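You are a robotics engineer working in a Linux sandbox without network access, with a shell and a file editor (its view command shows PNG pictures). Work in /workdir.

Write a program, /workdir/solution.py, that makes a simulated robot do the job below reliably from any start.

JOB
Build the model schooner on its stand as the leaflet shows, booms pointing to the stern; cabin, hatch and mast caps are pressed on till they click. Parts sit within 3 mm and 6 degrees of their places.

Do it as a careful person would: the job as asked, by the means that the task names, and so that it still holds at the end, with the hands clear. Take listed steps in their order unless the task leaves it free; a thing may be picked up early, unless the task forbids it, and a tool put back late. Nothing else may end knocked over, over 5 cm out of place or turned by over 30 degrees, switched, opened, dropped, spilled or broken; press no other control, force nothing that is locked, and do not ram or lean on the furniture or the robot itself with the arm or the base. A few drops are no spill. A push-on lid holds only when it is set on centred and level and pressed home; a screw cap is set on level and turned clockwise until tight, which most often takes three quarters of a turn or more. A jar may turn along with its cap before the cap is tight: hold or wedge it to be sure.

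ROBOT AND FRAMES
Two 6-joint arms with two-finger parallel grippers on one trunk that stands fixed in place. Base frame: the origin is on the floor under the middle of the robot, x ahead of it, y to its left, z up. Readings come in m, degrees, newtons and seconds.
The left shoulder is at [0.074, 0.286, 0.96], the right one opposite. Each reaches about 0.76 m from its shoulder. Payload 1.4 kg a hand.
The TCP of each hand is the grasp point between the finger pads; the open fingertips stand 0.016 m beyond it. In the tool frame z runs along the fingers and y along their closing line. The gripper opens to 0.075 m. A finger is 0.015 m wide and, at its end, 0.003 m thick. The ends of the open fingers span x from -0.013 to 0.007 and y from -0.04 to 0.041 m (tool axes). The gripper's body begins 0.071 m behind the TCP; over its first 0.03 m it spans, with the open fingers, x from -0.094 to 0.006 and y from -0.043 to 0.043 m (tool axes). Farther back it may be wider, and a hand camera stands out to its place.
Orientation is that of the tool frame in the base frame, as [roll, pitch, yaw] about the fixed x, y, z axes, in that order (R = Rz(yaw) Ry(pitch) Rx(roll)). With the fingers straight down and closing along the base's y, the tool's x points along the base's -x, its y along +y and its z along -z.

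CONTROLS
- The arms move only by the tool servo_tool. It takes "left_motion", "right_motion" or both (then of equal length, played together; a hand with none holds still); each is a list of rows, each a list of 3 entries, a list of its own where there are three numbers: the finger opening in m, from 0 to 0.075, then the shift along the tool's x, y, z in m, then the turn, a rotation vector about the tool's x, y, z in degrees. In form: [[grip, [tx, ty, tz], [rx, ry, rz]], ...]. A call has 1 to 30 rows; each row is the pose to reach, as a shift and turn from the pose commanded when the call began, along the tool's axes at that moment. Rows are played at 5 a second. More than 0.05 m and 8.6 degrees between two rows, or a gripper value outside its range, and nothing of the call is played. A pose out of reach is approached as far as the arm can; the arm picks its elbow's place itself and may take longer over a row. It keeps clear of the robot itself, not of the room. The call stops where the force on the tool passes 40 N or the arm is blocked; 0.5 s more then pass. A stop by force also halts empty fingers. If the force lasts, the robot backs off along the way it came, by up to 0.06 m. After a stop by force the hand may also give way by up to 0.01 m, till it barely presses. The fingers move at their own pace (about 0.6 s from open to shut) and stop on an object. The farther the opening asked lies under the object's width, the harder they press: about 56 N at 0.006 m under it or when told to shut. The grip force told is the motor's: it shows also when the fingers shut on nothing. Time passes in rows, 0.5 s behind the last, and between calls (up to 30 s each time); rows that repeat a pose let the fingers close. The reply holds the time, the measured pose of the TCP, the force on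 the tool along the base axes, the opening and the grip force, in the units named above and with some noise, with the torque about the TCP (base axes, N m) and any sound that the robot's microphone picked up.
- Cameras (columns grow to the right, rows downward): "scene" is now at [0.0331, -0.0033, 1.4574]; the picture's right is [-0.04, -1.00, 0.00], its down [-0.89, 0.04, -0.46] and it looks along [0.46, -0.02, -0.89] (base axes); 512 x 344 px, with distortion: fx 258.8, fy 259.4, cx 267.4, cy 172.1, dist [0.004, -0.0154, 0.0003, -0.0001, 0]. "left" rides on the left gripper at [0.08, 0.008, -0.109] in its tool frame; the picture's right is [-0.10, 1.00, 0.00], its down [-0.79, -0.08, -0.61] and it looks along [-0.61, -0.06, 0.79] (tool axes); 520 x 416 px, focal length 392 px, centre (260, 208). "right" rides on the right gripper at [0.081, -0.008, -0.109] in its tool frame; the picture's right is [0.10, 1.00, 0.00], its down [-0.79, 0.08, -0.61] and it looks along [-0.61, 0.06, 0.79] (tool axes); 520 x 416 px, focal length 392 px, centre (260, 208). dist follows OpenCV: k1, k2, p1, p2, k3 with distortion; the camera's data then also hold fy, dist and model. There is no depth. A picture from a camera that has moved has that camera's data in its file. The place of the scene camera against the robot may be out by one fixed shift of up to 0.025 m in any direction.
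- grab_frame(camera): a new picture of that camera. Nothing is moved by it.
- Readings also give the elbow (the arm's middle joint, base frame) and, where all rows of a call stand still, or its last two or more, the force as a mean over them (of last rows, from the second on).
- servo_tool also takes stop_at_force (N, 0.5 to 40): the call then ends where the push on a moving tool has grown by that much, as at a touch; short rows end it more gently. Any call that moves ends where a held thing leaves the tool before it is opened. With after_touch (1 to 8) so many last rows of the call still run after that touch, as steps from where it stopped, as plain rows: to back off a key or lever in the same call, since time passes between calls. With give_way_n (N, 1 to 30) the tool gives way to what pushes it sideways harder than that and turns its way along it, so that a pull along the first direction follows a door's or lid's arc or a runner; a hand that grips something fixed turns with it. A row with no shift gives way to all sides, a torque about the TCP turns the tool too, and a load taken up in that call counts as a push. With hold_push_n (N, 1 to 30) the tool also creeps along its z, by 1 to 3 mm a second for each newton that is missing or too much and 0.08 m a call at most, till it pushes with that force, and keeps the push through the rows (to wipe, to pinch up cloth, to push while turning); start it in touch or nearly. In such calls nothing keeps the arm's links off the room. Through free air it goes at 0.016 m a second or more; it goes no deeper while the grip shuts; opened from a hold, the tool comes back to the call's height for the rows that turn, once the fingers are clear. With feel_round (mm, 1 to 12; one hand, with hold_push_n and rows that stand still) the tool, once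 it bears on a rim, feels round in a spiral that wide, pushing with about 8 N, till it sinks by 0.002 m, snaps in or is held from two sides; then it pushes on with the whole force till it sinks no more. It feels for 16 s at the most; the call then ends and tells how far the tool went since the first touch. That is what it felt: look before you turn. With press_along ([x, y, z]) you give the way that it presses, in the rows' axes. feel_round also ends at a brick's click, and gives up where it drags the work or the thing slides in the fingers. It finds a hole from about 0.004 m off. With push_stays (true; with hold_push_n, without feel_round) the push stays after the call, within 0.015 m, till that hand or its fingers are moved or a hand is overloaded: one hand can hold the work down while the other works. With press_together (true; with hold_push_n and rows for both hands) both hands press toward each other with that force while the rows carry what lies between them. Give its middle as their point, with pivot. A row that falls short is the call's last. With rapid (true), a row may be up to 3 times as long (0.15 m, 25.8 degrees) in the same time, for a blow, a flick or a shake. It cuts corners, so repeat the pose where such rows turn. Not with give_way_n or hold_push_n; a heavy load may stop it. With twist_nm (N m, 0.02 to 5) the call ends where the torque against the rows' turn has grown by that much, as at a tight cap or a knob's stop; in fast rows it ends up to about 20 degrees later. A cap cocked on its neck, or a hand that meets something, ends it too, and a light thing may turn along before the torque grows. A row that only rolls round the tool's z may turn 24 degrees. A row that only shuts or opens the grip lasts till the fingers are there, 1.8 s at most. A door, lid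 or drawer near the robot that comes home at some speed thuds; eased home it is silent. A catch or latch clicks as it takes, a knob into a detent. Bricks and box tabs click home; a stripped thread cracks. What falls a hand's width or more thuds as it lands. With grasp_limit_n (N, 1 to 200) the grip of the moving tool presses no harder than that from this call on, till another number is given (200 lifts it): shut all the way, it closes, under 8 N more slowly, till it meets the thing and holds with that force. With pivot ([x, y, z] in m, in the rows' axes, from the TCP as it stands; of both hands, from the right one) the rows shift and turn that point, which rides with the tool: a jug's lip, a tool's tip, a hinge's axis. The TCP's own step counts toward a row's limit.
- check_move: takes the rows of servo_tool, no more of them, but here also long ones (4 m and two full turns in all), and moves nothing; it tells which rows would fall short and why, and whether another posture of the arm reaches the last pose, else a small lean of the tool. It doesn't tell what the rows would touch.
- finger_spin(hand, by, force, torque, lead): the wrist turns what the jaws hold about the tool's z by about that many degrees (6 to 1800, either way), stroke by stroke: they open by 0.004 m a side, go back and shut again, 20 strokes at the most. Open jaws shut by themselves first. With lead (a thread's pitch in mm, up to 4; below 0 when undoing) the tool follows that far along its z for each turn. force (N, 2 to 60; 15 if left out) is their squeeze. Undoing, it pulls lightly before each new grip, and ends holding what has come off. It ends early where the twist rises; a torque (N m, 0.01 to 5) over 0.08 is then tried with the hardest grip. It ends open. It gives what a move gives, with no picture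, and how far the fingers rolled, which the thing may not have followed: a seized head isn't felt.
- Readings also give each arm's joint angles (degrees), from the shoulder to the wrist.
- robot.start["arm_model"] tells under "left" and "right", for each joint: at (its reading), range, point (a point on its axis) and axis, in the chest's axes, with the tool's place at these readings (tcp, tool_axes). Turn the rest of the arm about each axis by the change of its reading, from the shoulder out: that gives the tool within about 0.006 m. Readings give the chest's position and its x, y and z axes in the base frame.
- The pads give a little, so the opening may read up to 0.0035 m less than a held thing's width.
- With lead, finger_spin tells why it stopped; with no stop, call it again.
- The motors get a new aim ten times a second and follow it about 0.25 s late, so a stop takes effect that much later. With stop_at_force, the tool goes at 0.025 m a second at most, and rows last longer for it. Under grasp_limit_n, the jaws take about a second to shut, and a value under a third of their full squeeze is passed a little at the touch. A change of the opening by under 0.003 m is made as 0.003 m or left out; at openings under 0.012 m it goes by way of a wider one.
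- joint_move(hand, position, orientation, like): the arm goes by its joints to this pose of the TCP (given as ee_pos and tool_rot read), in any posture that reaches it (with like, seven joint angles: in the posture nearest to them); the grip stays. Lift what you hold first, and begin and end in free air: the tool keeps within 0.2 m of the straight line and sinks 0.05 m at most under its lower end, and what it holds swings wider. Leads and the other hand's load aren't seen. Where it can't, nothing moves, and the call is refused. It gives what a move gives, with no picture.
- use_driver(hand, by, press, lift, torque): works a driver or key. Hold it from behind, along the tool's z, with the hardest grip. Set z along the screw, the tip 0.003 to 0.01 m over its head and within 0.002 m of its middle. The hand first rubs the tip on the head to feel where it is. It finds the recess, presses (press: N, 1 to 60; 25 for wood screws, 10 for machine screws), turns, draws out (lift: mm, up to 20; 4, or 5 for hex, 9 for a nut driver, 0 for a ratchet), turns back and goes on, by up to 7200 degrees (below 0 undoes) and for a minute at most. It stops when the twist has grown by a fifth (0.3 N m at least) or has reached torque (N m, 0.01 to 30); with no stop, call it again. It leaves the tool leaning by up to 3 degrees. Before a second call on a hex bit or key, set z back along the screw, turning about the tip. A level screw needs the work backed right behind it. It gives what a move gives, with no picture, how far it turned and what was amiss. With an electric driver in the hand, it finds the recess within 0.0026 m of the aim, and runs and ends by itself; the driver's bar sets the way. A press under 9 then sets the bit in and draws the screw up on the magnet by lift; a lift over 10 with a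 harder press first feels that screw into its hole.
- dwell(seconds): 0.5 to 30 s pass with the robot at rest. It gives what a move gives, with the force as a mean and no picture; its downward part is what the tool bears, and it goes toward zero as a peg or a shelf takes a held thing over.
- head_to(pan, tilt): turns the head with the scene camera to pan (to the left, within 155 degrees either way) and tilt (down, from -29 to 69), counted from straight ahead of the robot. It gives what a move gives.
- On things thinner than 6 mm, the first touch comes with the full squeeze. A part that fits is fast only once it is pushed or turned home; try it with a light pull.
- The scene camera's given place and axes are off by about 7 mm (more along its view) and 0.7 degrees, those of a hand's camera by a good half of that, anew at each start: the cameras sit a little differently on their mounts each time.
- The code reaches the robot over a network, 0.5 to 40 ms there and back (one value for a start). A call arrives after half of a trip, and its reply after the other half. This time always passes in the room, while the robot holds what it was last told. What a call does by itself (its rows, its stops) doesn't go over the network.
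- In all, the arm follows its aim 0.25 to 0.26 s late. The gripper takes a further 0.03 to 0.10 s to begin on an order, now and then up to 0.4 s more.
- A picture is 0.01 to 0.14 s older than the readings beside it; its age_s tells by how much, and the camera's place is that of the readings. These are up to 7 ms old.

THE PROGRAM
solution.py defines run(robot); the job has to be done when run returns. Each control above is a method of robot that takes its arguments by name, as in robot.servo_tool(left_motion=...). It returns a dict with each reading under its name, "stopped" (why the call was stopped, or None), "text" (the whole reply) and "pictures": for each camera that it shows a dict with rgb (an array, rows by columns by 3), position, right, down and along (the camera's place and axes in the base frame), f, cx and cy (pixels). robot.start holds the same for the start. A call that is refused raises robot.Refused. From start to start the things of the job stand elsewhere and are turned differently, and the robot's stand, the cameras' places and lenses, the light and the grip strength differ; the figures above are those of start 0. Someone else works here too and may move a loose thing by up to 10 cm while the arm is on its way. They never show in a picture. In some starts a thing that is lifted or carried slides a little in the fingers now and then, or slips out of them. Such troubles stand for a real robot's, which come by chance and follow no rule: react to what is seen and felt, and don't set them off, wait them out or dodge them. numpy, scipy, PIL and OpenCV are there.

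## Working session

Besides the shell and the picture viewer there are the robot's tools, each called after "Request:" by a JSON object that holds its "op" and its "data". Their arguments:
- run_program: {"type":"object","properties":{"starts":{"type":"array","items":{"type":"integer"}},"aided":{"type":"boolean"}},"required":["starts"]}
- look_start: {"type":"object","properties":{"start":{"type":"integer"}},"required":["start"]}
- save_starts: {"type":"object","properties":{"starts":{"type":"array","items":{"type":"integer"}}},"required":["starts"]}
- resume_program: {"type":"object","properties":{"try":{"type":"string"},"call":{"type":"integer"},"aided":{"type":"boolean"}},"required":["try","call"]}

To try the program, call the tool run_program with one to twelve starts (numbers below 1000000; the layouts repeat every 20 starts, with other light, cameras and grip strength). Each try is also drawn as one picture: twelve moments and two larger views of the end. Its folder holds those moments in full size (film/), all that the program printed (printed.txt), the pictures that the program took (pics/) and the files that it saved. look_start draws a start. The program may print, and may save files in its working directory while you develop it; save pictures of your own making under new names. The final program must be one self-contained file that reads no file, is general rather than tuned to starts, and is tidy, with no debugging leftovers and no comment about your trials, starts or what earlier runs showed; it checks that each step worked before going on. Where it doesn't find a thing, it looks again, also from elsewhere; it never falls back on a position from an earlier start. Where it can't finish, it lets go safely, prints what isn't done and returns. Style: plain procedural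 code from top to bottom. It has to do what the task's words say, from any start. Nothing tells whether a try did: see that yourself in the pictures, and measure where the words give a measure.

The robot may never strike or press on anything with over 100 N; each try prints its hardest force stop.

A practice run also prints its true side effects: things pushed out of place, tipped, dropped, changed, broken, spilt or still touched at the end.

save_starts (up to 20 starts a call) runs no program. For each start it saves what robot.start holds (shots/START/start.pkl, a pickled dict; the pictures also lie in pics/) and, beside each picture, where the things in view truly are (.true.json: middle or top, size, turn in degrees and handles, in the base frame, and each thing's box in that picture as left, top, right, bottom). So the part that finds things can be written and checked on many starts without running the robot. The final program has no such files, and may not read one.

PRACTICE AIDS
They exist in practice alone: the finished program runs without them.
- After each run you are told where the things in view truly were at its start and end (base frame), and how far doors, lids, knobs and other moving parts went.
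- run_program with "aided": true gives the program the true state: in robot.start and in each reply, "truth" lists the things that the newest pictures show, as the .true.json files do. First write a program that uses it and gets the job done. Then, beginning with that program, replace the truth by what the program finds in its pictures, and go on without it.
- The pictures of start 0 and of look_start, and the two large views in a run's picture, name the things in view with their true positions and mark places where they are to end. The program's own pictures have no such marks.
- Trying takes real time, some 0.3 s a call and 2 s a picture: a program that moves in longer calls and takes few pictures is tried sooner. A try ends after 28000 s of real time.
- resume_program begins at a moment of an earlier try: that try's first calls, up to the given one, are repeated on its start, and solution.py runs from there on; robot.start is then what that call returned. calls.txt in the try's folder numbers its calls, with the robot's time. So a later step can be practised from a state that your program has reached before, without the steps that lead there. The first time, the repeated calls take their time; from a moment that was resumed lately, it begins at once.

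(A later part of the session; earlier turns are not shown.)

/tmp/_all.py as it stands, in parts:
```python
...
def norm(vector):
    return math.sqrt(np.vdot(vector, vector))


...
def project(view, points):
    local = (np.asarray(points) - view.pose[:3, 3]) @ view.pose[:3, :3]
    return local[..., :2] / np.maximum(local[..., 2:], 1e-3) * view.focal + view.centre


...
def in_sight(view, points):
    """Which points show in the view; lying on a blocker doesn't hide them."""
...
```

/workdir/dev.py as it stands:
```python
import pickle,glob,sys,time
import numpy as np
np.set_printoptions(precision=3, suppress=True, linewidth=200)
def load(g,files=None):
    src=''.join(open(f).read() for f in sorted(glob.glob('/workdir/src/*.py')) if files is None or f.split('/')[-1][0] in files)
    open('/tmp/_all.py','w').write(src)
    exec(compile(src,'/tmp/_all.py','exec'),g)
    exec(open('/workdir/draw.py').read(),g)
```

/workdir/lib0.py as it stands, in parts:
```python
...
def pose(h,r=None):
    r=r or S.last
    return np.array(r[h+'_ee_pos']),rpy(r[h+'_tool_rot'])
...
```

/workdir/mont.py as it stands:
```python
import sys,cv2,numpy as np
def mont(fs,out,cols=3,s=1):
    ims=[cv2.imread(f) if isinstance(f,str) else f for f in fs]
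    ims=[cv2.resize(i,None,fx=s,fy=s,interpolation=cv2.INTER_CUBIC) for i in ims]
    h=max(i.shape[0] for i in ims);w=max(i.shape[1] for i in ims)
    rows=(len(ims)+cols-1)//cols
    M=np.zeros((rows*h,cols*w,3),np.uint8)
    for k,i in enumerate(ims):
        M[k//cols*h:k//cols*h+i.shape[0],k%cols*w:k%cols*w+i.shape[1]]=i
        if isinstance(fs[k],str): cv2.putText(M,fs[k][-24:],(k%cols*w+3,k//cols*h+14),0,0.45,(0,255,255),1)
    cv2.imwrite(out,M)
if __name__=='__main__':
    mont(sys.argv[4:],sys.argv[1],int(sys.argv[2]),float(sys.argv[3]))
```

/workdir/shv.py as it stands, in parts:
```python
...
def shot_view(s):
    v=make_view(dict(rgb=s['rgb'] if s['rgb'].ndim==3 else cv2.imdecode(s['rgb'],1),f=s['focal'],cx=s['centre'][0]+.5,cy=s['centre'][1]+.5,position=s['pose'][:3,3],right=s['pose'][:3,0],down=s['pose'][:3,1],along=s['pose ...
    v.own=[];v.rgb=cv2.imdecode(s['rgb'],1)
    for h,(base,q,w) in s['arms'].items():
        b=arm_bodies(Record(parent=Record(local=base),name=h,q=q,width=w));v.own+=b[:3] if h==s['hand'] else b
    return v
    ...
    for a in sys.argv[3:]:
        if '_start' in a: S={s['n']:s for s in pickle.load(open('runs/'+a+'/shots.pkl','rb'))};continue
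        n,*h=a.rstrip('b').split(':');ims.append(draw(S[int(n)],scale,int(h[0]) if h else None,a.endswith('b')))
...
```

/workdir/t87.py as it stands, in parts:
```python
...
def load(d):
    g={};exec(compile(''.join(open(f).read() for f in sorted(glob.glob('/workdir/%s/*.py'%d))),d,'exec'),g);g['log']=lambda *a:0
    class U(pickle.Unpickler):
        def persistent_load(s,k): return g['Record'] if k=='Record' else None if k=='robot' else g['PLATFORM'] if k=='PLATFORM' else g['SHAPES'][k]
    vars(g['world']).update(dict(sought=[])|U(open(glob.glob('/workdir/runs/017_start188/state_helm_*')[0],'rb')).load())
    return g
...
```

View /workdir/v/a.png

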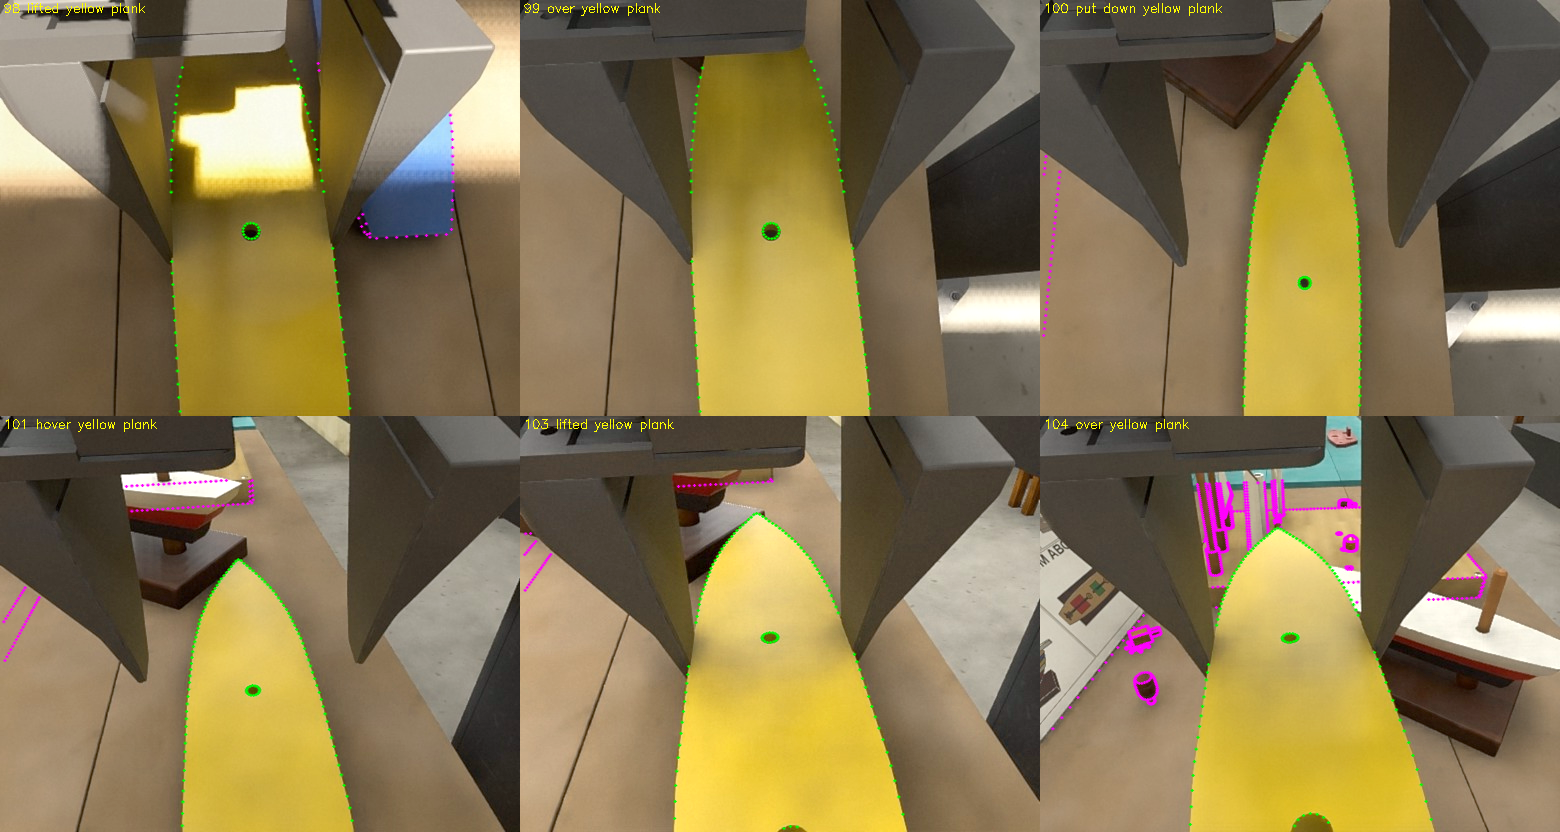

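```bash
cd /workdir && grep -n "FITTED hatch" -A170 runs/025_start287/printed.txt | sed 's/  */ /g' | cut -d- -f2- | grep -v "TROUBLE $\|survey" | cut -c1-150 | head -120; grep -n "helm" runs/025_start287/printed.txt | head -8 | cut -c1-160
```

```text
317:1016 FITTED hatch
1016 helm right legs 2 value 11.2 width 10.8 tilt 8 to [488.9 -38.4 748.6]
1027 #158 hover helm 0.34/0.61/66 s0 n2
1030 #159 hover helm 0.41/0.67/65 s1 n2
1033 grip miss [0.7 0.3 0.1]
1034 width 10.9 of 10.8 moved [-0.9 -0.2 -0.2]
1036 #160 lifted helm BAD 0.21/0.33/47 s3 n2
1038 #161 over helm BAD 0.18/0.33/49 s3 n2
1042 put [-0.9 -0.6 -1.3 -0.2 0.5 -0.2]
1049 #162 put down helm BAD 0.32/0.61/67 s10 n2
Trouble: the helm hasn't got to its place
1088 inspect helm [479.7 -42.4 748.7] #167 #168 helm 0.51/0.78/27 helm 0.46/0.70/15
1088 THINGS missing [] off ('stand',) ('mast',) ('mast',) ('jib',) ('small ',) ('large ',) ('bowspr',) ('cap',) ('cap',) ('cask',) ('cask',) ('helm',)
1088 helm left legs 1 lean value 7.3 width 10.8 tilt 42 to [464.8 209.1 840.7]
1104 #169 hover helm 0.55/0.77/68 s2 n2
1106 #170 hover helm 0.55/0.74/68 s2 n2
1109 grip miss [ 1.9 3.3 -5.9]
1112 grip miss [ 0.6 3.8 -6. ]
1114 grip miss [ 0.8 3.3 -4.6]
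1115 width 10.9 of 10.8 moved [-0.7 -1.4 4.3]
1118 #171 lifted helm 0.60/0.77/35 s2 n2
1128 #172 over helm 0.62/0.74/35 s2 deck 0.62/0.65/12 s1 n3
1140 #173 right helm 0.26/0.40/24 s2 deck 0.71/1.00/78 s4 n10
1140 seen [-1.3 -0.1 8.3]
1143 run in 0.4 5.8
1143 slipped helm None 0.4 0.57 [10. -0.1 6. 0. 5.5 -0.2]
1143 #174 right helm 0.60/0.57/20 s9 deck 0.73/1.00/78 s3 n10
1143 #175 left helm BAD 0.32/0.37/16 s0 deck 0.76/0.87/17 s1 n3
1143 seen [ 3.4 0.2 -5.8]
1146 run in 1.2 7.0
1148 run in 0.5 6.1
1148 slipped helm None 0.47 0.63 [14.3 0.1 3.7 0.2 -4.3 0.3]
1148 #176 right helm 0.55/0.63/26 s10 deck 0.74/1.00/78 s3 n10
1148 #177 left helm BAD 0.35/0.36/17 s10 deck 0.72/0.80/13 s1 n3
1148 seen [ 6.4 0.3 -6.2]
1152 run in 0.6 5.1
1154 run in 0.2 6.8
1154 #178 right helm BAD 0.31/0.33/42 s4 deck 0.72/0.96/78 s1 n10
1154 #179 left helm BAD 0.26/0.30/51 s11 deck unseen n2
1154 seen [0.1 0.3 6.8]
1158 peck 0 0 [ 0.1 -0.4 -9.7]
1158 #180 right helm 0.57/0.51/18 s1 deck 0.70/0.96/77 s2 n10
1158 #181 left helm BAD 0.31/0.20/5 s10 deck 0.84/0.82/14 s1 n3
1158 seen [ 0.7 -0.5 -10. ]
1160 down 0 [ 2. -1.6 -4.5]
1164 heard thud
1166 #182 check helm 0.55/0.51/19 s1 deck 0.73/1.00/77 s1 n10
1166 #183 check helm BAD 0.10/0.15/23 s3 deck 0.77/0.78/10 s0 n3
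1171 #184 check helm BAD 0.01/0.04/56 s0 deck 0.80/1.06/55 s2 n6
1177 #185 check helm BAD 0.06/0.07/47 s2 deck 0.71/0.90/142 s1 n10
1177 seat helm [-0.1 -0. 0. 0. -0.1 0.5]
Trouble: the helm doesn't sit as it should
1195 #186 confirm helm BAD 0.08/0.09/62 s1 n5
1200 #187 confirm helm BAD 0.21/0.20/48 s3 n14
1278 inspect helm [492.3 489.4 747.7] #204 #205 helm 0.31/0.44/3 helm 0.27/0.43/2
1292 inspect helm [491.1 190.9 763.5] #206 #207 helm 0.28/0.26/-3 helm 0.48/0.41/-6
1292 THINGS missing ['helm'] off ('stand',) ('mast',) ('mast',) ('jib',) ('small ',) ('large ',) ('bowspr',) ('cap',) ('cap',) ('cask',) ('cask',)
1300 #208 check helm BAD 0.08/0.09/59 s10 deck 0.80/1.04/55 s1 n6 bad yellow
1304 #209 check helm BAD 0.08/0.09/50 s2 deck 0.75/0.99/112 s3 n19 bad keel red pl
1304 seat helm [0. 0. 0. 0. 0. 0.]
1374 inspect helm [483.9 484.9 747.8] #224 #225 helm 0.26/0.40/0 helm 0.27/0.38/-0
1458 inspect helm [493.8 485.4 747.5] #240 #241 helm 0.26/0.46/3 helm 0.21/0.39/-1
1470 inspect helm [493.7 485.4 747.6] #242 #243 helm 0.28/0.41/1 helm 0.26/0.39/-0
1484 inspect helm [ 356.2 -606.9 745.3] #244 #245 helm 0.12/0.11/-15 helm 0.10/0.10/-16
Trouble: the helm can't be found
1492 #246 check helm BAD 0.17/0.18/62 s1 deck 0.81/1.05/49 s1 n5
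1497 #247 check helm BAD 0.11/0.11/36 s2 deck 0.69/0.89/107 s2 n19 bad keel
1497 seat helm [0. 0. 0. 0. 0. 0.]
1567 inspect helm [476.8 479.6 747.5] #262 #263 helm 0.28/0.44/2 helm 0.26/0.43/1
1578 inspect helm [476.6 476.8 747.4] #264 #265 helm 0.34/0.48/6 helm 0.25/0.42/1
1645 inspect helm [480.7 481.4 747.5] #280 #281 helm 0.28/0.45/3 helm 0.25/0.46/2
Trouble: the helm can't be found
1649 #282 check helm BAD 0.09/0.10/62 s2 deck 0.85/1.08/38 s0 n7
1655 #283 check helm BAD 0.21/0.20/47 s6 deck 0.71/0.96/145 s1 n11
1655 seat helm [0. 0. 0. 0. 0. 0.]
1714 inspect helm [473.6 478.4 747.5] #298 #299 helm 0.27/0.47/3 helm 0.25/0.45/1
45: 282   inspect helm [492.3 -13.6 748.7] #38 #39 helm 0.46/0.74/23 helm 0.45/0.70/16
46: 282 THINGS missing [] off ('stand',) ('red pl',) ('blue p',) ('yellow',) ('deck',) ('keel',) ('white ',) ('mast',) ('mast',) ('jib',) ('small ',) ('large ',
292: 950 THINGS missing [] off ('stand',) ('mast',) ('mast',) ('jib',) ('small ',) ('large ',) ('bowspr',) ('cap',) ('cap',) ('cask',) ('cask',) ('helm',) ('hat
318:1016 helm right legs 2  value 11.2 width 10.8 tilt 8 to [488.9 -38.4 748.6]
319:1027   #158 hover helm 0.34/0.61/66 s0 n2
320:1030   #159 hover helm 0.41/0.67/65 s1 n2
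323:1036   #160 lifted helm BAD 0.21/0.33/47 s3 n2
324:1038   #161 over helm BAD 0.18/0.33/49 s3 n2
```

```bash
cd /workdir && cat src/g_find.py
```

```text
# ---------------------------------------------------------------- finding things

BIG = ("stand", "red plank", "blue plank", "yellow plank", "tray", "deck", "keel", "leaflet", "white plank")
FLAT = (*PLANKS, "tray", "stand")
FACING = ("tray", "leaflet")
LOOK_ALIKES = ("cask", "helm", "cap")


def plan_view(eye, pitch, area):
    """A view from this place straight down on an area of the table, with that much of it to a pixel."""
    view = Record(pose=frame(eye, np.diag([1, -1, -1])), focal=(eye[2] - TABLE) / pitch, blockers=[], pitch=pitch,
                  centre=np.array([eye[0] - area[0, 0], area[1, 1] - eye[1]]) / pitch, size=(np.ptp(area, axis=0) / pitch).astype(int))
    view.places = on_level(view, np.dstack(np.meshgrid(*map(np.arange, view.size))), TABLE)
    return view


MAP = plan_view(Z * 1000, 2 * MM, np.array([(0.14, -0.72), (0.96, 0.72)]))


def paint(image, view, points, value):
    """Fills the outline of these points in an image of the view."""
    points = points[(points - view.pose[:3, 3]) @ view.pose[:3, 2] > 0.015]
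    if len(points):
        cv2.fillConvexPoly(image, cv2.convexHull(project(view, points).round().astype(np.int32)), value)
    return image


def flat_tops():
    """The corners and the colour of each known top that a part may lie on, the lowest first."""
    flats = placed(thing for thing in world.things if thing.name in FLAT)
    tops = [(carry(pose, shape.solids[0].points), shape.solids[0].colour) for shape, pose in flats]
    return sorted(tops, key=lambda top: top[0][:, 2].max())


def ground_map():
    heights = np.full(MAP.size[::-1], TABLE, np.float32)
    for corners, _ in flat_tops():
        paint(heights, MAP, corners, corners[:, 2].max())
    return np.dstack([MAP.places[..., :2], heights])


def coverage(view, places):
    """How well a hand's view shows each of these places, from 0 to 1."""
    free = np.ones(view.size[::-1], np.float32)
    free[[0, -1]] = free[:, [0, -1]] = 0
    for shape, pose in view.blockers:
        for solid in shape.solids[any(shape is SHAPES[name] for name in FLAT):]:
            paint(free, view, carry(pose, solid.points if shape.solids[1:] else shape.cloud), 0)
    rays = view.pose[:3, 3] - places
    distance = lengths(rays)
    return (pixels_at(cv2.erode(free, np.ones((7, 7))), project(view, places))
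            * np.clip((0.7 - distance) / 0.35, 0, 1) * np.clip((rays[..., 2] / distance - 0.35) / 0.35, 0, 1))


def colour_heat(views, name):
    """For each cell of the map, how much a spot of the part's colours stands out there in these views."""
    shape = SHAPES[name]
    colours = np.array([solid.colour for solid in shape.solids])[shape.skin[:, 6].astype(int)]
    colours = [colour for colour in set(colours) if np.mean(colours == colour) > 0.15]
    places = ground_map() + Z * (0.04 if name == "large gaff" else 0.009)
    under = [(cv2.dilate(paint(np.zeros(MAP.size[::-1]), MAP, corners, 3), np.ones((9, 9))), colour) for corners, colour in flat_tops()]
    total, ground, weight = np.zeros((3, *MAP.size[::-1]), np.float32)
    for view in views:
        shown = coverage(view, places)
        cells = shown > 0
        pixels = pixels_at(view.image, project(view, places))[cells]
        own = sum(likeness(pixels, colour) for colour in colours)
        rest = likeness(pixels, "table") + likeness(pixels, "pale wood")
        for mask, colour in under:
            rest[mask[cells] > 0] += 3 * likeness(pixels[mask[cells] > 0], colour)
        total[cells] += shown[cells] * own / (own + rest + 0.02)
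        ground[cells] += shown[cells] * rest / (own + rest + 0.02)
        weight += shown
    width = np.sort(np.ptp(shape.corners, axis=0))[1].clip(0, 0.03) / MAP.pitch
    spot, round_it, on_table = (cv2.GaussianBlur(values, (0, 0), blur) / (cv2.GaussianBlur(weight, (0, 0), blur) + 0.3)
                                for values, blur in ((total, 0.3 * width), (total, 1.5 * width), (ground, 12)))
    return (spot - round_it) * np.clip(2 * on_table, 0.3, 1)


def yaws_for(name, count):
    yaws = wrap(np.arange(count) * 2 * np.pi / count)
    return yaws[abs(yaws) < 40 * DEG] if name in FACING else yaws


def outline_heat(view, name):
    """For each cell of the map, how well a big thing that stands there, turned in the best way, goes with the view."""
    pixels = project(view, MAP.places)
    area = np.vstack([MAP.places[((pixels > 0) & (pixels < view.size)).all(2)], view.pose[:3, 3]])[:, :2]
    shape, level = SHAPES[name], plan_view(view.pose[:3, 3], 3 * MM, np.array([area.min(0) - 0.03, area.max(0) + 0.03]))
    pixels = project(view, level.places)
    shown = cv2.erode(np.float32(((pixels > 0) & (pixels < view.size)).all(2)), np.ones((5, 5)))
    image, half = pixels_at(view.image, pixels), int(1.6 * shape.radius / level.pitch) + 2
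    for other, pose in view.blockers:
        if other is not SHAPES["tray"] and other is not SHAPES["leaflet"]:
            paint(shown, level, carry(pose, other.solids[0].points), 0)
    field = np.dstack([*edge_field(image, 1.2), colour_share(image, shape.solids[0].colour)]) * cv2.erode(shown, np.ones((4, 4)))[..., None]
    field = np.pad(field, ((half, half), (half, half), (0, 0)))
    place = on_level(level, np.argwhere(shown).mean(0)[::-1], TABLE) if shown.any() else level.places[0, 0]
    wide, heat = Record(**vars(level) | dict(centre=level.centre + 1000, size=level.size + 2000)), 0
    for yaw in yaws_for(name, 90):
        pose, kernel = resting(name, turn(Z * yaw), place), np.zeros((2 * half + 1, 2 * half + 1, 4), np.float32)
        edges, skin = visible_edges(shape, pose, wide), visible_skin(shape, pose, wide)[0]
        (u, v), (x, y) = (np.clip(p - project(wide, place) + half + 0.5, 0, 2 * half).astype(int).T for p in (edges.pixels, skin))
        a, b = edges.normals.T
        np.add.at(kernel[..., :3], (v, u), ([a * a - 0.3, 2 * a * b, b * b - 0.3] * edges.weights).T / (edges.weights.sum() + 1))
        np.add.at(kernel[..., 3], (y, x), 0.2 / max(len(skin), 1))
        heat = np.maximum(heat, cv2.matchTemplate(field, kernel, cv2.TM_CCORR))
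    return pixels_at(np.pad(heat, 1), project(level, MAP.places) + 1)


def peaks_in(heat, count, apart):
    """The places of the highest peaks of a map."""
    places = []
    while len(places) < count and heat.max() > 0.04:
        places.append(MAP.places[tuple(peak_of(heat)[::-1])])
        cv2.circle(heat, peak_of(heat), int(apart / MAP.pitch), 0, -1)
    return places


def grounds_near(place, name):
    """The levels that a part may rest on at this place."""
    u, v = project(MAP, place).astype(int)
    return [TABLE] if name in BIG else np.unique(ground_map()[max(v - 4, 0):v + 5, max(u - 4, 0):u + 5, 2].round(3))


def likely_poses(view, name, place, within):
    """The resting poses near a place whose edges and colours go best with the view."""
    shape, bare, found = SHAPES[name], Record(**vars(view) | dict(blockers=[])), []
    scale = view.focal / norm(view.pose[:3, 3] - place)
    reach, blur = int(within * scale) + 2, max(1.2, shape.radius * scale / 45)
    squares = windows(edge_field(view.image, blur), reach)
    shares = {colour: windows([colour_share(view.image, colour) - 0.4], reach) for colour in {solid.colour for solid in shape.solids}}
    for rest, ground in itertools.product(rests_of(name), grounds_near(place, name)):
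        count = 1 if name in ROUND and abs(rest[2, 2]) > 0.999 else int(np.clip(2 * shape.radius * scale / blur, 24, 72))
        merits, poses = [], []
        for yaw in yaws_for(name, count):
            pose = resting(name, turn(Z * yaw) @ rest, np.array([*place[:2], ground]))
            edges, (pixels, colours) = visible_edges(shape, pose, bare), visible_skin(shape, pose, bare)
            skip, middle = 1 + len(pixels) // 50, carry(pose, shape.centre)
            (u, v), colours = pixels[::skip].round().astype(int).T, colours[::skip]
            scores = edge_scores(squares, edges) - 0.12 * edges.weights.sum() + 0.2 * skip * sum(
                shares[colour][v[colours == colour], u[colours == colour]].sum((0, 1)) for colour in set(colours))
            merits.append(scores.max())
            poses.append(shifted(pose, on_level(view, project(view, middle) + peak_of(scores) - reach, middle[2]) - middle))
        tops = np.flatnonzero((merits >= np.roll(merits, 1)) & (merits >= np.roll(merits, -1)))
        found += [(merits[k], poses[k]) for k in sorted(tops, key=merits.__getitem__)[-2:]]
    return [pose for _, pose in sorted(found, key=lambda each: -each[0])[:8]]


def sunk_by(points, things):
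    """How deep these points are in the things or in the table."""
    return -min([points[:, 2].min() - TABLE] + [clearance(shape, carry(inverse(pose), points)).min() for shape, pose in placed(things)])


def is_taken(name, pose):
    """Whether a known thing is in this place already."""
    core = carry(pose, (SHAPES[name].skin[:, :3] + SHAPES[name].centre) / 2)
    return sunk_by(core, [thing for thing in world.things if name in BIG or thing.name not in FLAT]) > MM


def sightings(view, name, place, within):
    """Fits of a thing of this name near a place, the best first."""
    shape, doubt = SHAPES[name], spread((3, 3, 1 + 9 * (view.camera is world.head)), (0.7, 0.7, 6))
    fits = [rate(fit_shape(shape, pose, view, doubt, (3, 2, 2)), shape, view) for pose in likely_poses(view, name, place, within)]
    return sorted(fits, key=lambda fit: -fit.merit)


def end_for_end(name, pose):
    """Poses in which a plank covers about the same ground the other way round."""
    shape, shares = SHAPES[name], (0.1, 0.18, 0.26, 0.34) if name in PLANKS else ()
    return [pose @ frame(X * (2 * shape.centre[0] - share * shape.radius), turn(Z * np.pi)) for share in shares]


def lies_otherwise(view, thing):
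    """Whether a loose part suits the view clearly better the other way round or with another side up."""
    if not is_loose(thing) or thing.socket or thing not in view.fits:
        return False
    shape, pose, view, doubt = thing.shape, pose_of(thing), aim_view(view, [thing]), spread((4, 4, 1), (0.7, 0.7, 6))
    fits = [rate(fit_shape(shape, other, view, doubt, (8, 4, 2)), shape, view) for other in end_for_end(thing.name, pose)]
    fits = [view.fits[thing], *(fits or sightings(view, thing.name, middle_of(thing), 0.015))]
    same = [fit.merit for fit in fits if min(norm(step_between(fit.pose @ spin, pose)[3:]) for spin in spins_of(thing.name)) < 35 * DEG]
    return any(fit.merit > 1.1 * max([0, *same]) + 5 for fit in fits)


def candidates(views, name, wanted):
    """Fits of what looks most like a thing of this name in the wanted cells of the map, the best first."""
    fits, shape, radius = [], SHAPES[name], SHAPES[name].radius
    for view in views:
        view.blockers = view.robot + placed(world.things)
    if name in BIG:
        for view in views:
            for place in peaks_in(outline_heat(view, name) * wanted, 3, 0.04):
                fits += sightings(view, name, place, 0.012)[:1]
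    else:
        for place in peaks_in(colour_heat(views, name) * wanted, 6, np.clip(1.3 * radius, 0.015, 0.03)):
            shown = {view: coverage(view, place[None, None] + Z * 0.02).item() for view in views}
            seen = [fit for view in sorted(views, key=shown.get)[-2:] if shown[view] > 0.3 * max(shown.values())
                    for fit in sightings(view, name, place, 0.008 + 0.5 * radius)[:1]]
            if seen:
                fits.append(max(seen, key=lambda fit: fit.merit))
                fits[-1].score = np.mean([fit.score for fit in seen]) - 0.1 * (len(seen) < 2)
    for place in tray_stations(name):
        seen = [rate(fit_shape(shape, pose_of(place), view, spread(1.5, 2), (3, 2, 2)), shape, view) for view in views]
        fits += sorted((fit for fit in seen if fit.count > 20 and fit.score > 0.7), key=lambda fit: fit.score)[-1:]
    return sorted((fit for fit in fits if fit.score > 0.45 and not is_taken(name, fit.pose)), key=lambda fit: -fit.score)


def joint_fit(name, pose, views, leaning):
    """The pose near this one that suits all the views; a leaning thing may be tilted and raised."""
    shape, slack = SHAPES[name], spread(0.5, 0.5)
    doubt, guess = spread((3, 3, 4 if leaning else 0.5), (12, 12, 8) if leaning else (1.5, 1.5, 8)), pose
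    for reaches in ((5, 3), (3, 2)):
        parts = [evidence(fit_shape(shape, pose, view, doubt, reaches), pose, slack) for view in views]
        information = np.linalg.inv(doubt) + sum(part[0] for part in parts)
        pull = np.linalg.solve(doubt, step_between(pose, guess)) + sum(part[1] for part in parts)
        pose = nudged(pose, np.linalg.solve(information, pull))
    fits = [rate(fit_shape(shape, pose, view, slack, (2,)), shape, view) for view in views]
    support, score, merit, count = np.mean([(fit.support, fit.score, fit.merit, fit.count) for fit in fits], 0)
    sunk = 0 if socket_at(name, pose) else sunk_by(carry(pose, shape.cloud), world.things)
    merit -= count * (0.04 * leaning + 25 * max(0, sunk - 1.2 * MM) + 100 * max(0, sunk - 5 * MM))
    return Record(name=name, pose=pose, doubt=np.linalg.inv(information) + slack, support=support, score=score, merit=merit)


def inspect(name, pose):
    """Looks closely, from two sides, at what seems to be a thing in this pose, and takes note of what it is."""
    probe, views = Record(shape=SHAPES[name], local=pose, parent=None), []
    middle = middle_of(probe)
    for _ in range(2):
        arm = go_to_see([probe], middle, 0.18 + 1.2 * probe.shape.radius, [view.pose[:3, 3] for view in views], placed([probe]))
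        views += [look(arm)] if arm else []
    names = [other for other in (LOOK_ALIKES if name in LOOK_ALIKES else [name]) if is_missing(other)]
    fits = [joint_fit(other, fit.pose, views, leaning) for other in names for view in views
            for fit in sightings(view, other, middle, 0.015)[:5] for leaning in (False, True)[:1 + (other not in FACING + ("stand",))]]
    fits += [joint_fit(name, other, views, False) for other in ([pose] if socket_at(name, pose) else end_for_end(name, pose)) if views]
    fits = sorted((fit for fit in fits if not is_taken(fit.name, fit.pose)), key=lambda fit: -fit.merit)
    say_fits(name, pose, fits, views)  #D
    lenience = 0.04 * min(world.sought.count(name) + (name == "helm"), 3)
    if fits and fits[0].score > 0.6 - lenience and fits[0].support > 0.33 - 0.6 * lenience and fits[0].merit > 8 - 25 * lenience:
        back = inverse(views[-1].pose)
        thing = add_thing(fits[0].name, back @ fits[0].pose, both(back[:3, :3]) @ fits[0].doubt @ both(back[:3, :3]).T, views[-1].camera)
        attach(thing, None)
        thing.socket, thing.confirmed = socket_at(thing.name, pose_of(thing)), True


def socket_at(name, pose):
    return next((place for place in tray_stations(name) if norm(pose_of(place)[:3, 3] - pose[:3, 3]) < 0.004 and pose[2, 2] > 0.95), None)


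def is_missing(name):
    return len(named(name)) < 1 + (name in ROUND)


def survey(wanted, most):
    """Pictures from the hands that together show the wanted cells of the map."""
    places, need, views = ground_map()[::12, ::12], wanted[::12, ::12].astype(float), []
    for arm in world.arms.values():
        reachable = lengths(places - arm.parent.local[:3, 3]) < 0.8
        own, postures = need * reachable * (places[..., 1] * SIDE[arm.name] > -0.08), []
        while not load_of(arm) and len(postures) < most and own.sum() > 0.08 * wanted[::12, ::12].sum() / most + 1:
            targets = world.random.choice(places.reshape(-1, 3), 30, p=own.ravel() / own.sum())
            options = [q for target in targets for q in itertools.islice(view_postures(arm, target, 0.37, 40, 40), 2)]
            posture = first_free(arm, sorted(options, key=lambda q: -(coverage(view_from(arm, q), places) * own).sum()))
            if posture is None:
                break
            left = 1 - 0.8 * coverage(view_from(arm, posture), places)
            own, need, postures = own * left, need * left, postures + [posture]
        while postures:
            arm.opening = OPEN
            travel(arm, postures.pop(span(np.array(postures), arm.q).argmin()))
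            views.append(look(arm))
            say("survey", None, views[-1])  #D
    return views


def cells_near(things, distance):
    """The cells of the map within that distance of the area that these things span."""
    inside = paint(np.zeros(MAP.size[::-1], np.uint8), MAP, np.vstack([carry(pose, shape.corners) for shape, pose in placed(things)]), 1)
    return cv2.distanceTransform(1 - inside, cv2.DIST_L2, 5) * MAP.pitch <= distance


def find(names, views, wanted):
    """Finds the missing things of these names among what the views show of the wanted cells."""
    for name in names:
        for fit in candidates(views, name, wanted) if views and is_missing(name) else ():
            if is_missing(name) and not is_taken(name, fit.pose):
                inspect(name, fit.pose)
```

```bash
cd /workdir && export OMP_NUM_THREADS=1 OPENBLAS_NUM_THREADS=1; python shv.py 3.5 6 025_start287 158:45 158:45b 159:45 159:45b 160:45 160:45b 162:45 162:45b 170:45 170:45b 171:45 171:45b 173:45 173:45b 174:45 174:45b 178:45 178:45b 180:45 180:45b 179:45 179:45b
```

```text
(no output)
```

View /workdir/v/a.png

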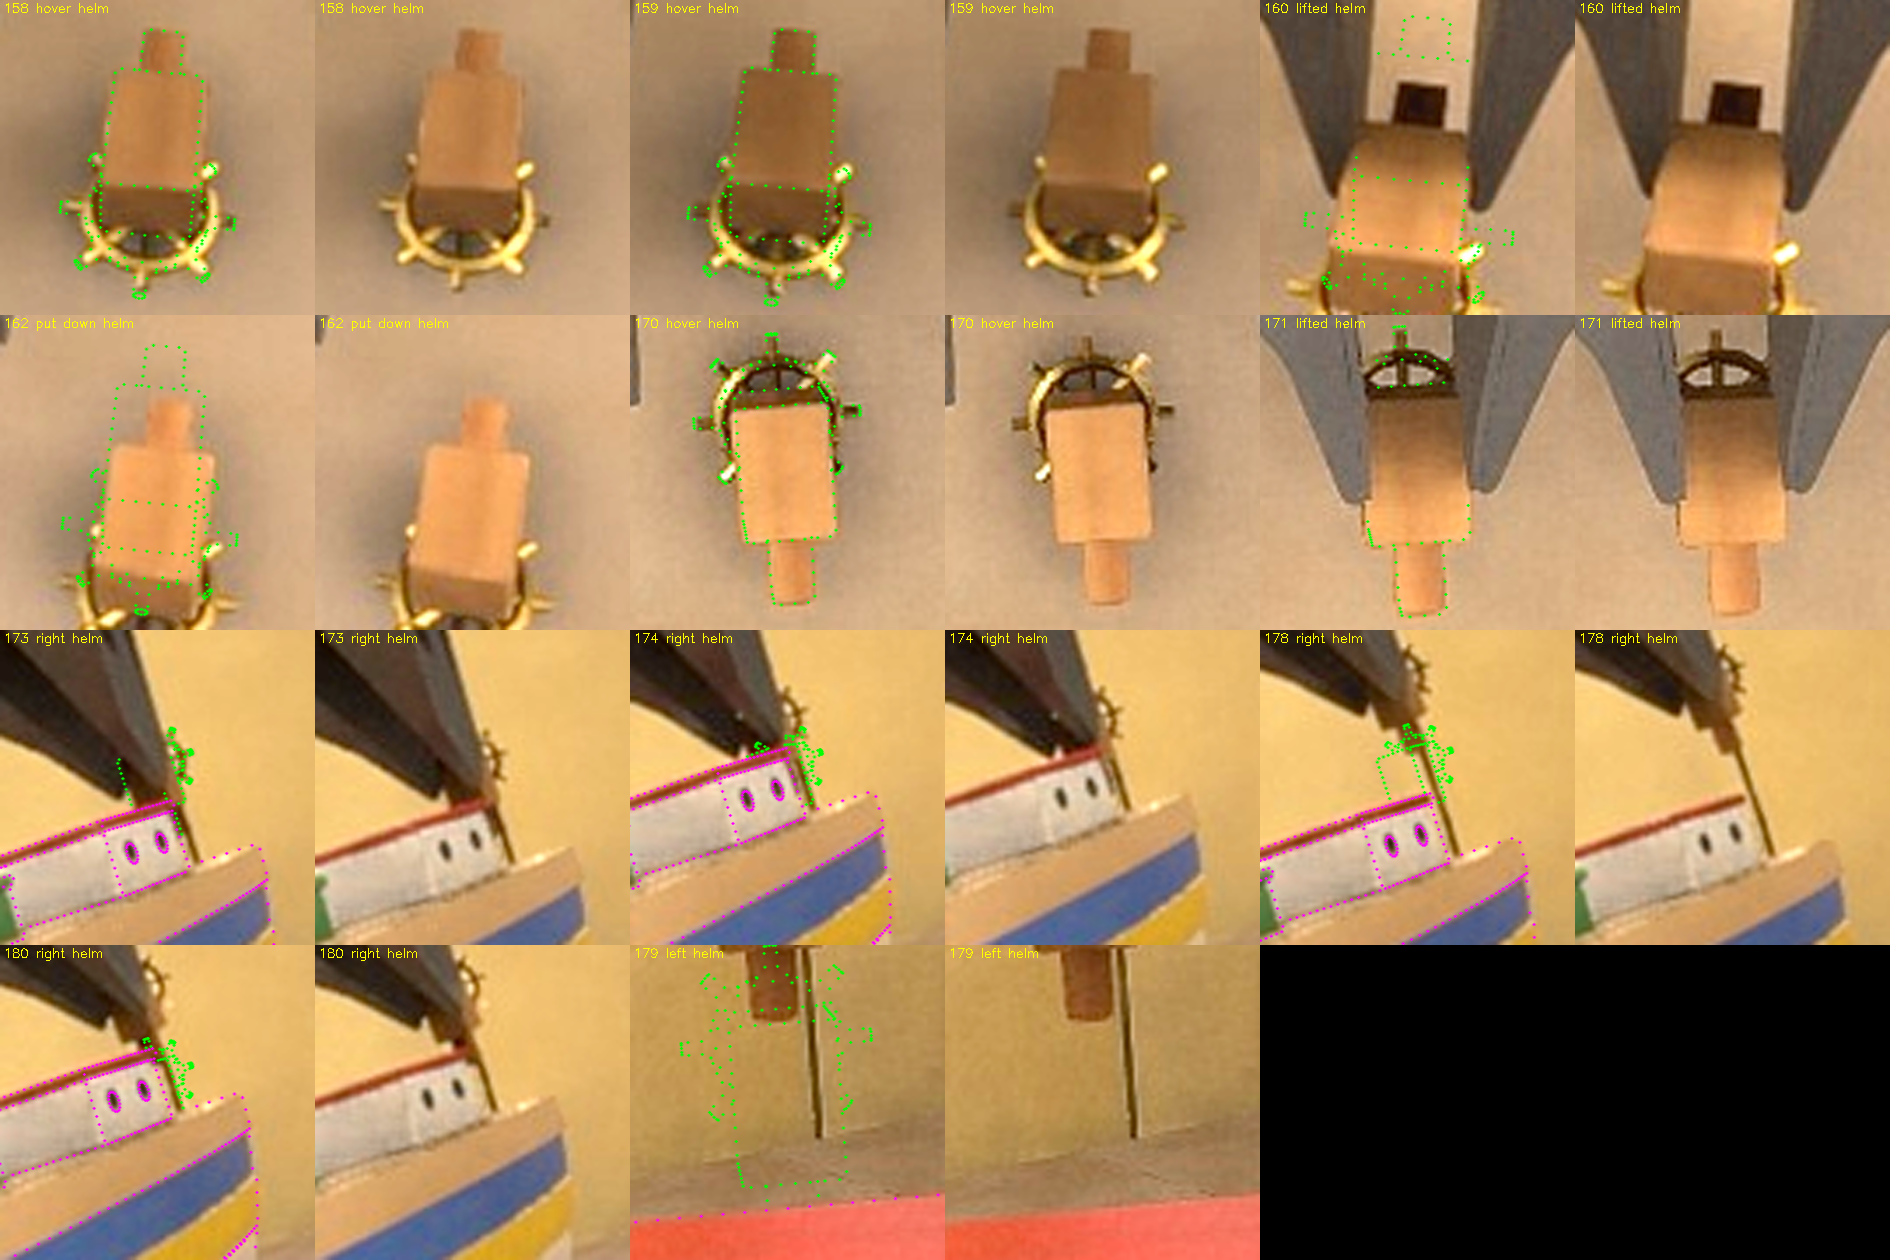

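```bash
cd /workdir && export OMP_NUM_THREADS=1 OPENBLAS_NUM_THREADS=1; cat > t123.py <<'E'
"""t123.py RUN x y z n0 n1 : crops of logged pictures round a place"""
from shv import *
S=pickle.load(open('runs/'+sys.argv[1]+'/shots.pkl','rb'));p=np.array(sys.argv[2:5],float);ims=[]
for s in S:
    if not int(sys.argv[5])<=s['n']<=int(sys.argv[6]) or s['hand']=='scene':continue
    v=shot_view(s);v.blockers=v.own
    if not in_sight(v,p[None])[0]:continue
    c=np.clip(project(v,p),45,v.size-45).astype(int);im=cv2.resize(v.rgb[c[1]-45:c[1]+45,c[0]-45:c[0]+45],None,fx=3,fy=3,interpolation=cv2.INTER_CUBIC)
    im=np.ascontiguousarray(im[::-1,::-1,::-1]);cv2.putText(im,'%d %s %.2f'%(s['n'],s['what'],norm(v.pose[:3,3]-p)),(3,12),0,.42,(0,255,255),1);ims.append(im)
mont(ims[:21],'v/a.png',7)
E
python t123.py 025_start287 0.467 0.357 0.752 186 300
```

```text
(no output)
```

View /workdir/v/a.png

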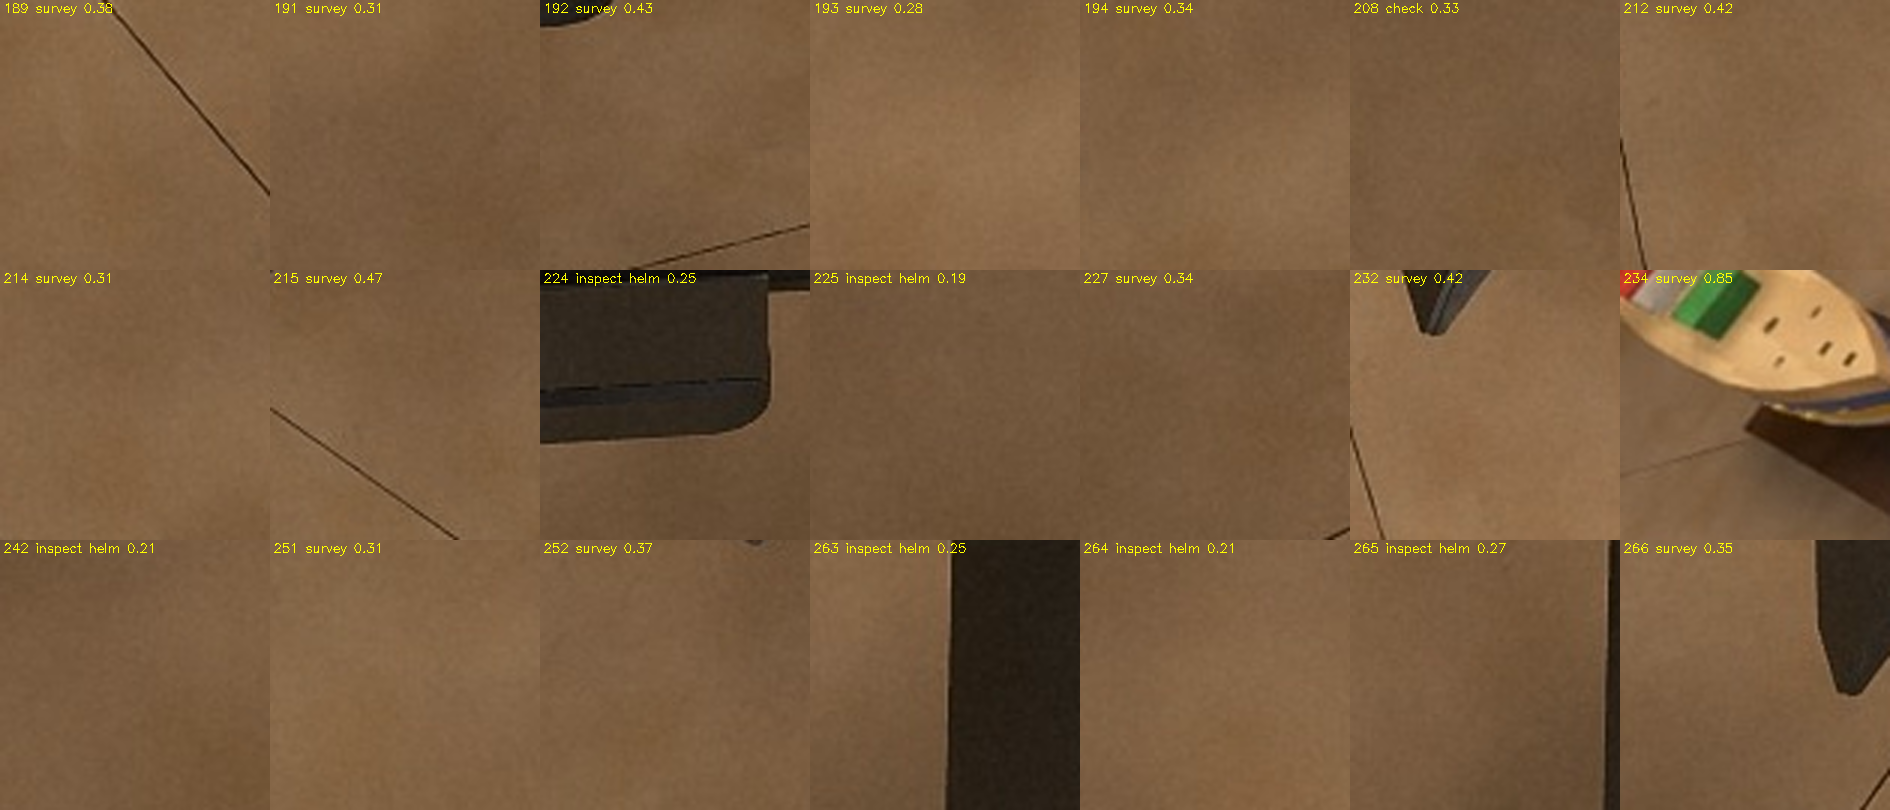

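```bash
cd /workdir && export OMP_NUM_THREADS=1 OPENBLAS_NUM_THREADS=1; grep "inspect helm" runs/025_start287/printed.txt | sed 's/  */ /g' | cut -c1-120 | awk '$5>300 || $6>300' | head -50; python shv.py 3.5 6 025_start287 204:45 204:45b 205:45 205:45b 224:45b 225:45b 240:45b 241:45b 262:45b 263:45b 264:45 264:45b 265:45b 280:45b 281:45b 298:45b 299:45b
```

```text
 282 inspect helm [492.3 -13.6 748.7] #38 #39 helm 0.46/0.74/23 helm 0.45/0.70/16
1088 inspect helm [479.7 -42.4 748.7] #167 #168 helm 0.51/0.78/27 helm 0.46/0.70/15
1278 inspect helm [492.3 489.4 747.7] #204 #205 helm 0.31/0.44/3 helm 0.27/0.43/2
1292 inspect helm [491.1 190.9 763.5] #206 #207 helm 0.28/0.26/-3 helm 0.48/0.41/-6
1374 inspect helm [483.9 484.9 747.8] #224 #225 helm 0.26/0.40/0 helm 0.27/0.38/-0
1458 inspect helm [493.8 485.4 747.5] #240 #241 helm 0.26/0.46/3 helm 0.21/0.39/-1
1470 inspect helm [493.7 485.4 747.6] #242 #243 helm 0.28/0.41/1 helm 0.26/0.39/-0
1484 inspect helm [ 356.2 -606.9 745.3] #244 #245 helm 0.12/0.11/-15 helm 0.10/0.10/-16
1567 inspect helm [476.8 479.6 747.5] #262 #263 helm 0.28/0.44/2 helm 0.26/0.43/1
1578 inspect helm [476.6 476.8 747.4] #264 #265 helm 0.34/0.48/6 helm 0.25/0.42/1
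1645 inspect helm [480.7 481.4 747.5] #280 #281 helm 0.28/0.45/3 helm 0.25/0.46/2
1714 inspect helm [473.6 478.4 747.5] #298 #299 helm 0.27/0.47/3 helm 0.25/0.45/1
1787 inspect helm [485.5 484.9 747.4] #314 #315 helm 0.26/0.43/2 helm 0.24/0.36/-2
1925 inspect helm [494.1 487.9 747.7] #346 #347 helm 0.26/0.43/1 helm 0.31/0.36/0
2009 inspect helm [488.2 481.2 747.6] #364 #365 helm 0.28/0.46/3 helm 0.21/0.42/-0
2020 inspect helm [477.9 478.7 747.8] #366 #367 helm 0.30/0.39/1 helm 0.23/0.40/0
2096 inspect helm [482.5 475.8 747.6] #382 #383 helm 0.28/0.43/2 helm 0.27/0.41/1
2113 inspect helm [491.5 481.8 745.4] #384 #385 helm 0.28/0.46/3 helm 0.26/0.47/1
2190 inspect helm [491.8 489.8 748.7] #402 #403 helm 0.30/0.41/2 helm 0.24/0.40/0
2200 inspect helm [480.6 470.9 747.7] #404 #405 helm 0.27/0.42/1 helm 0.24/0.40/-0
2276 inspect helm [487.9 481.6 745.4] #420 #421 helm 0.28/0.45/2 helm 0.26/0.38/-0
2355 inspect helm [491.6 483.2 747.8] #438 #439 helm 0.33/0.52/6 helm 0.35/0.48/6
2450 inspect helm [ 460. -132.3 748.7] #448 #449 helm 0.24/0.44/1 helm 0.21/0.39/-2
2457 inspect helm [ 465.5 -138. 747.9] #450 #451 helm 0.27/0.48/4 helm 0.25/0.44/2
2642 inspect helm [497.9 194.8 763.5] #496 #497 helm 0.24/0.23/-6 helm 0.22/0.22/-7
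2659 inspect helm [ 457.9 -133.5 747.4] #498 #499 helm 0.26/0.42/1 helm 0.22/0.42/0
2810 inspect helm [ 455.7 -128. 747.7] #530 #531 helm 0.26/0.43/1 helm 0.22/0.35/-3
2887 inspect helm [ 457.4 -133.5 747.7] #548 #549 helm 0.23/0.36/-2 helm 0.21/0.37/-2
2951 inspect helm [ 462.4 -139.2 745.6] #564 #565 helm 0.19/0.39/-2 helm 0.17/0.35/-3
3094 inspect helm [ 465.4 -133.1 747.6] #596 #597 helm 0.26/0.47/4 helm 0.28/0.46/3
3228 inspect helm [ 461.4 -121.6 745.5] #628 #629 helm 0.23/0.43/1 helm 0.25/0.40/0
3321 inspect helm [ 468.4 -135.4 747.6] #646 #647 helm 0.29/0.51/3 helm 0.21/0.41/-1
3390 inspect helm [ 456.4 -131.8 745.4] #662 #663 helm 0.25/0.42/1 helm 0.23/0.44/1
3472 inspect helm [ 459.7 -141.6 748.7] #680 #681 helm 0.22/0.42/0 helm 0.22/0.38/-2
3558 inspect helm [ 459.6 -140.3 748.8] #698 #699 helm 0.22/0.44/1 helm 0.21/0.42/-0
3636 inspect helm [ 464.9 -138. 747.8] #716 #717 helm 0.25/0.45/2 helm 0.24/0.44/1
3712 inspect helm [ 456.3 -132.2 747.7] #732 #733 helm 0.22/0.40/-1 helm 0.18/0.42/-1
3794 inspect helm [ 466.6 -135. 748.6] #750 #751 helm 0.20/0.37/-2 helm 0.18/0.38/-3
3862 inspect helm [ 466.9 -135.1 747.5] #766 #767 helm 0.23/0.40/-1 helm 0.19/0.39/-2
4003 inspect helm [ 449.1 -124.8 747.6] #798 #799 helm 0.25/0.41/1 helm 0.22/0.38/-2
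4168 inspect helm [ 469.5 -134.9 747.7] #830 #831 helm 0.31/0.52/7 helm 0.33/0.50/3
4233 inspect helm [470.6 367.7 747.4] #839 #840 helm 0.29/0.47/4 helm 0.26/0.40/1
4243 inspect helm [472.4 370.9 747.6] #841 #842 helm 0.24/0.43/0 helm 0.23/0.42/0
4313 inspect helm [455.6 370.8 747.5] #857 #858 helm 0.24/0.43/1 helm 0.25/0.40/0
4487 inspect helm [462.2 366.4 745.4] #889 #890 helm 0.30/0.43/3 helm 0.26/0.44/1
4567 inspect helm [464.7 366.7 745.4] #907 #908 helm 0.22/0.40/-0 helm 0.20/0.38/-3
4629 inspect helm [458.5 368.2 747.5] #923 #924 helm 0.22/0.43/0 helm 0.22/0.39/-1
4718 inspect helm [462. 368.3 747.6] #941 #942 helm 0.23/0.45/3 helm 0.24/0.45/1
4739 inspect helm [486.7 160.1 748.6] #943 #944 helm 0.25/0.23/-4 helm 0.42/0.30/-7
```

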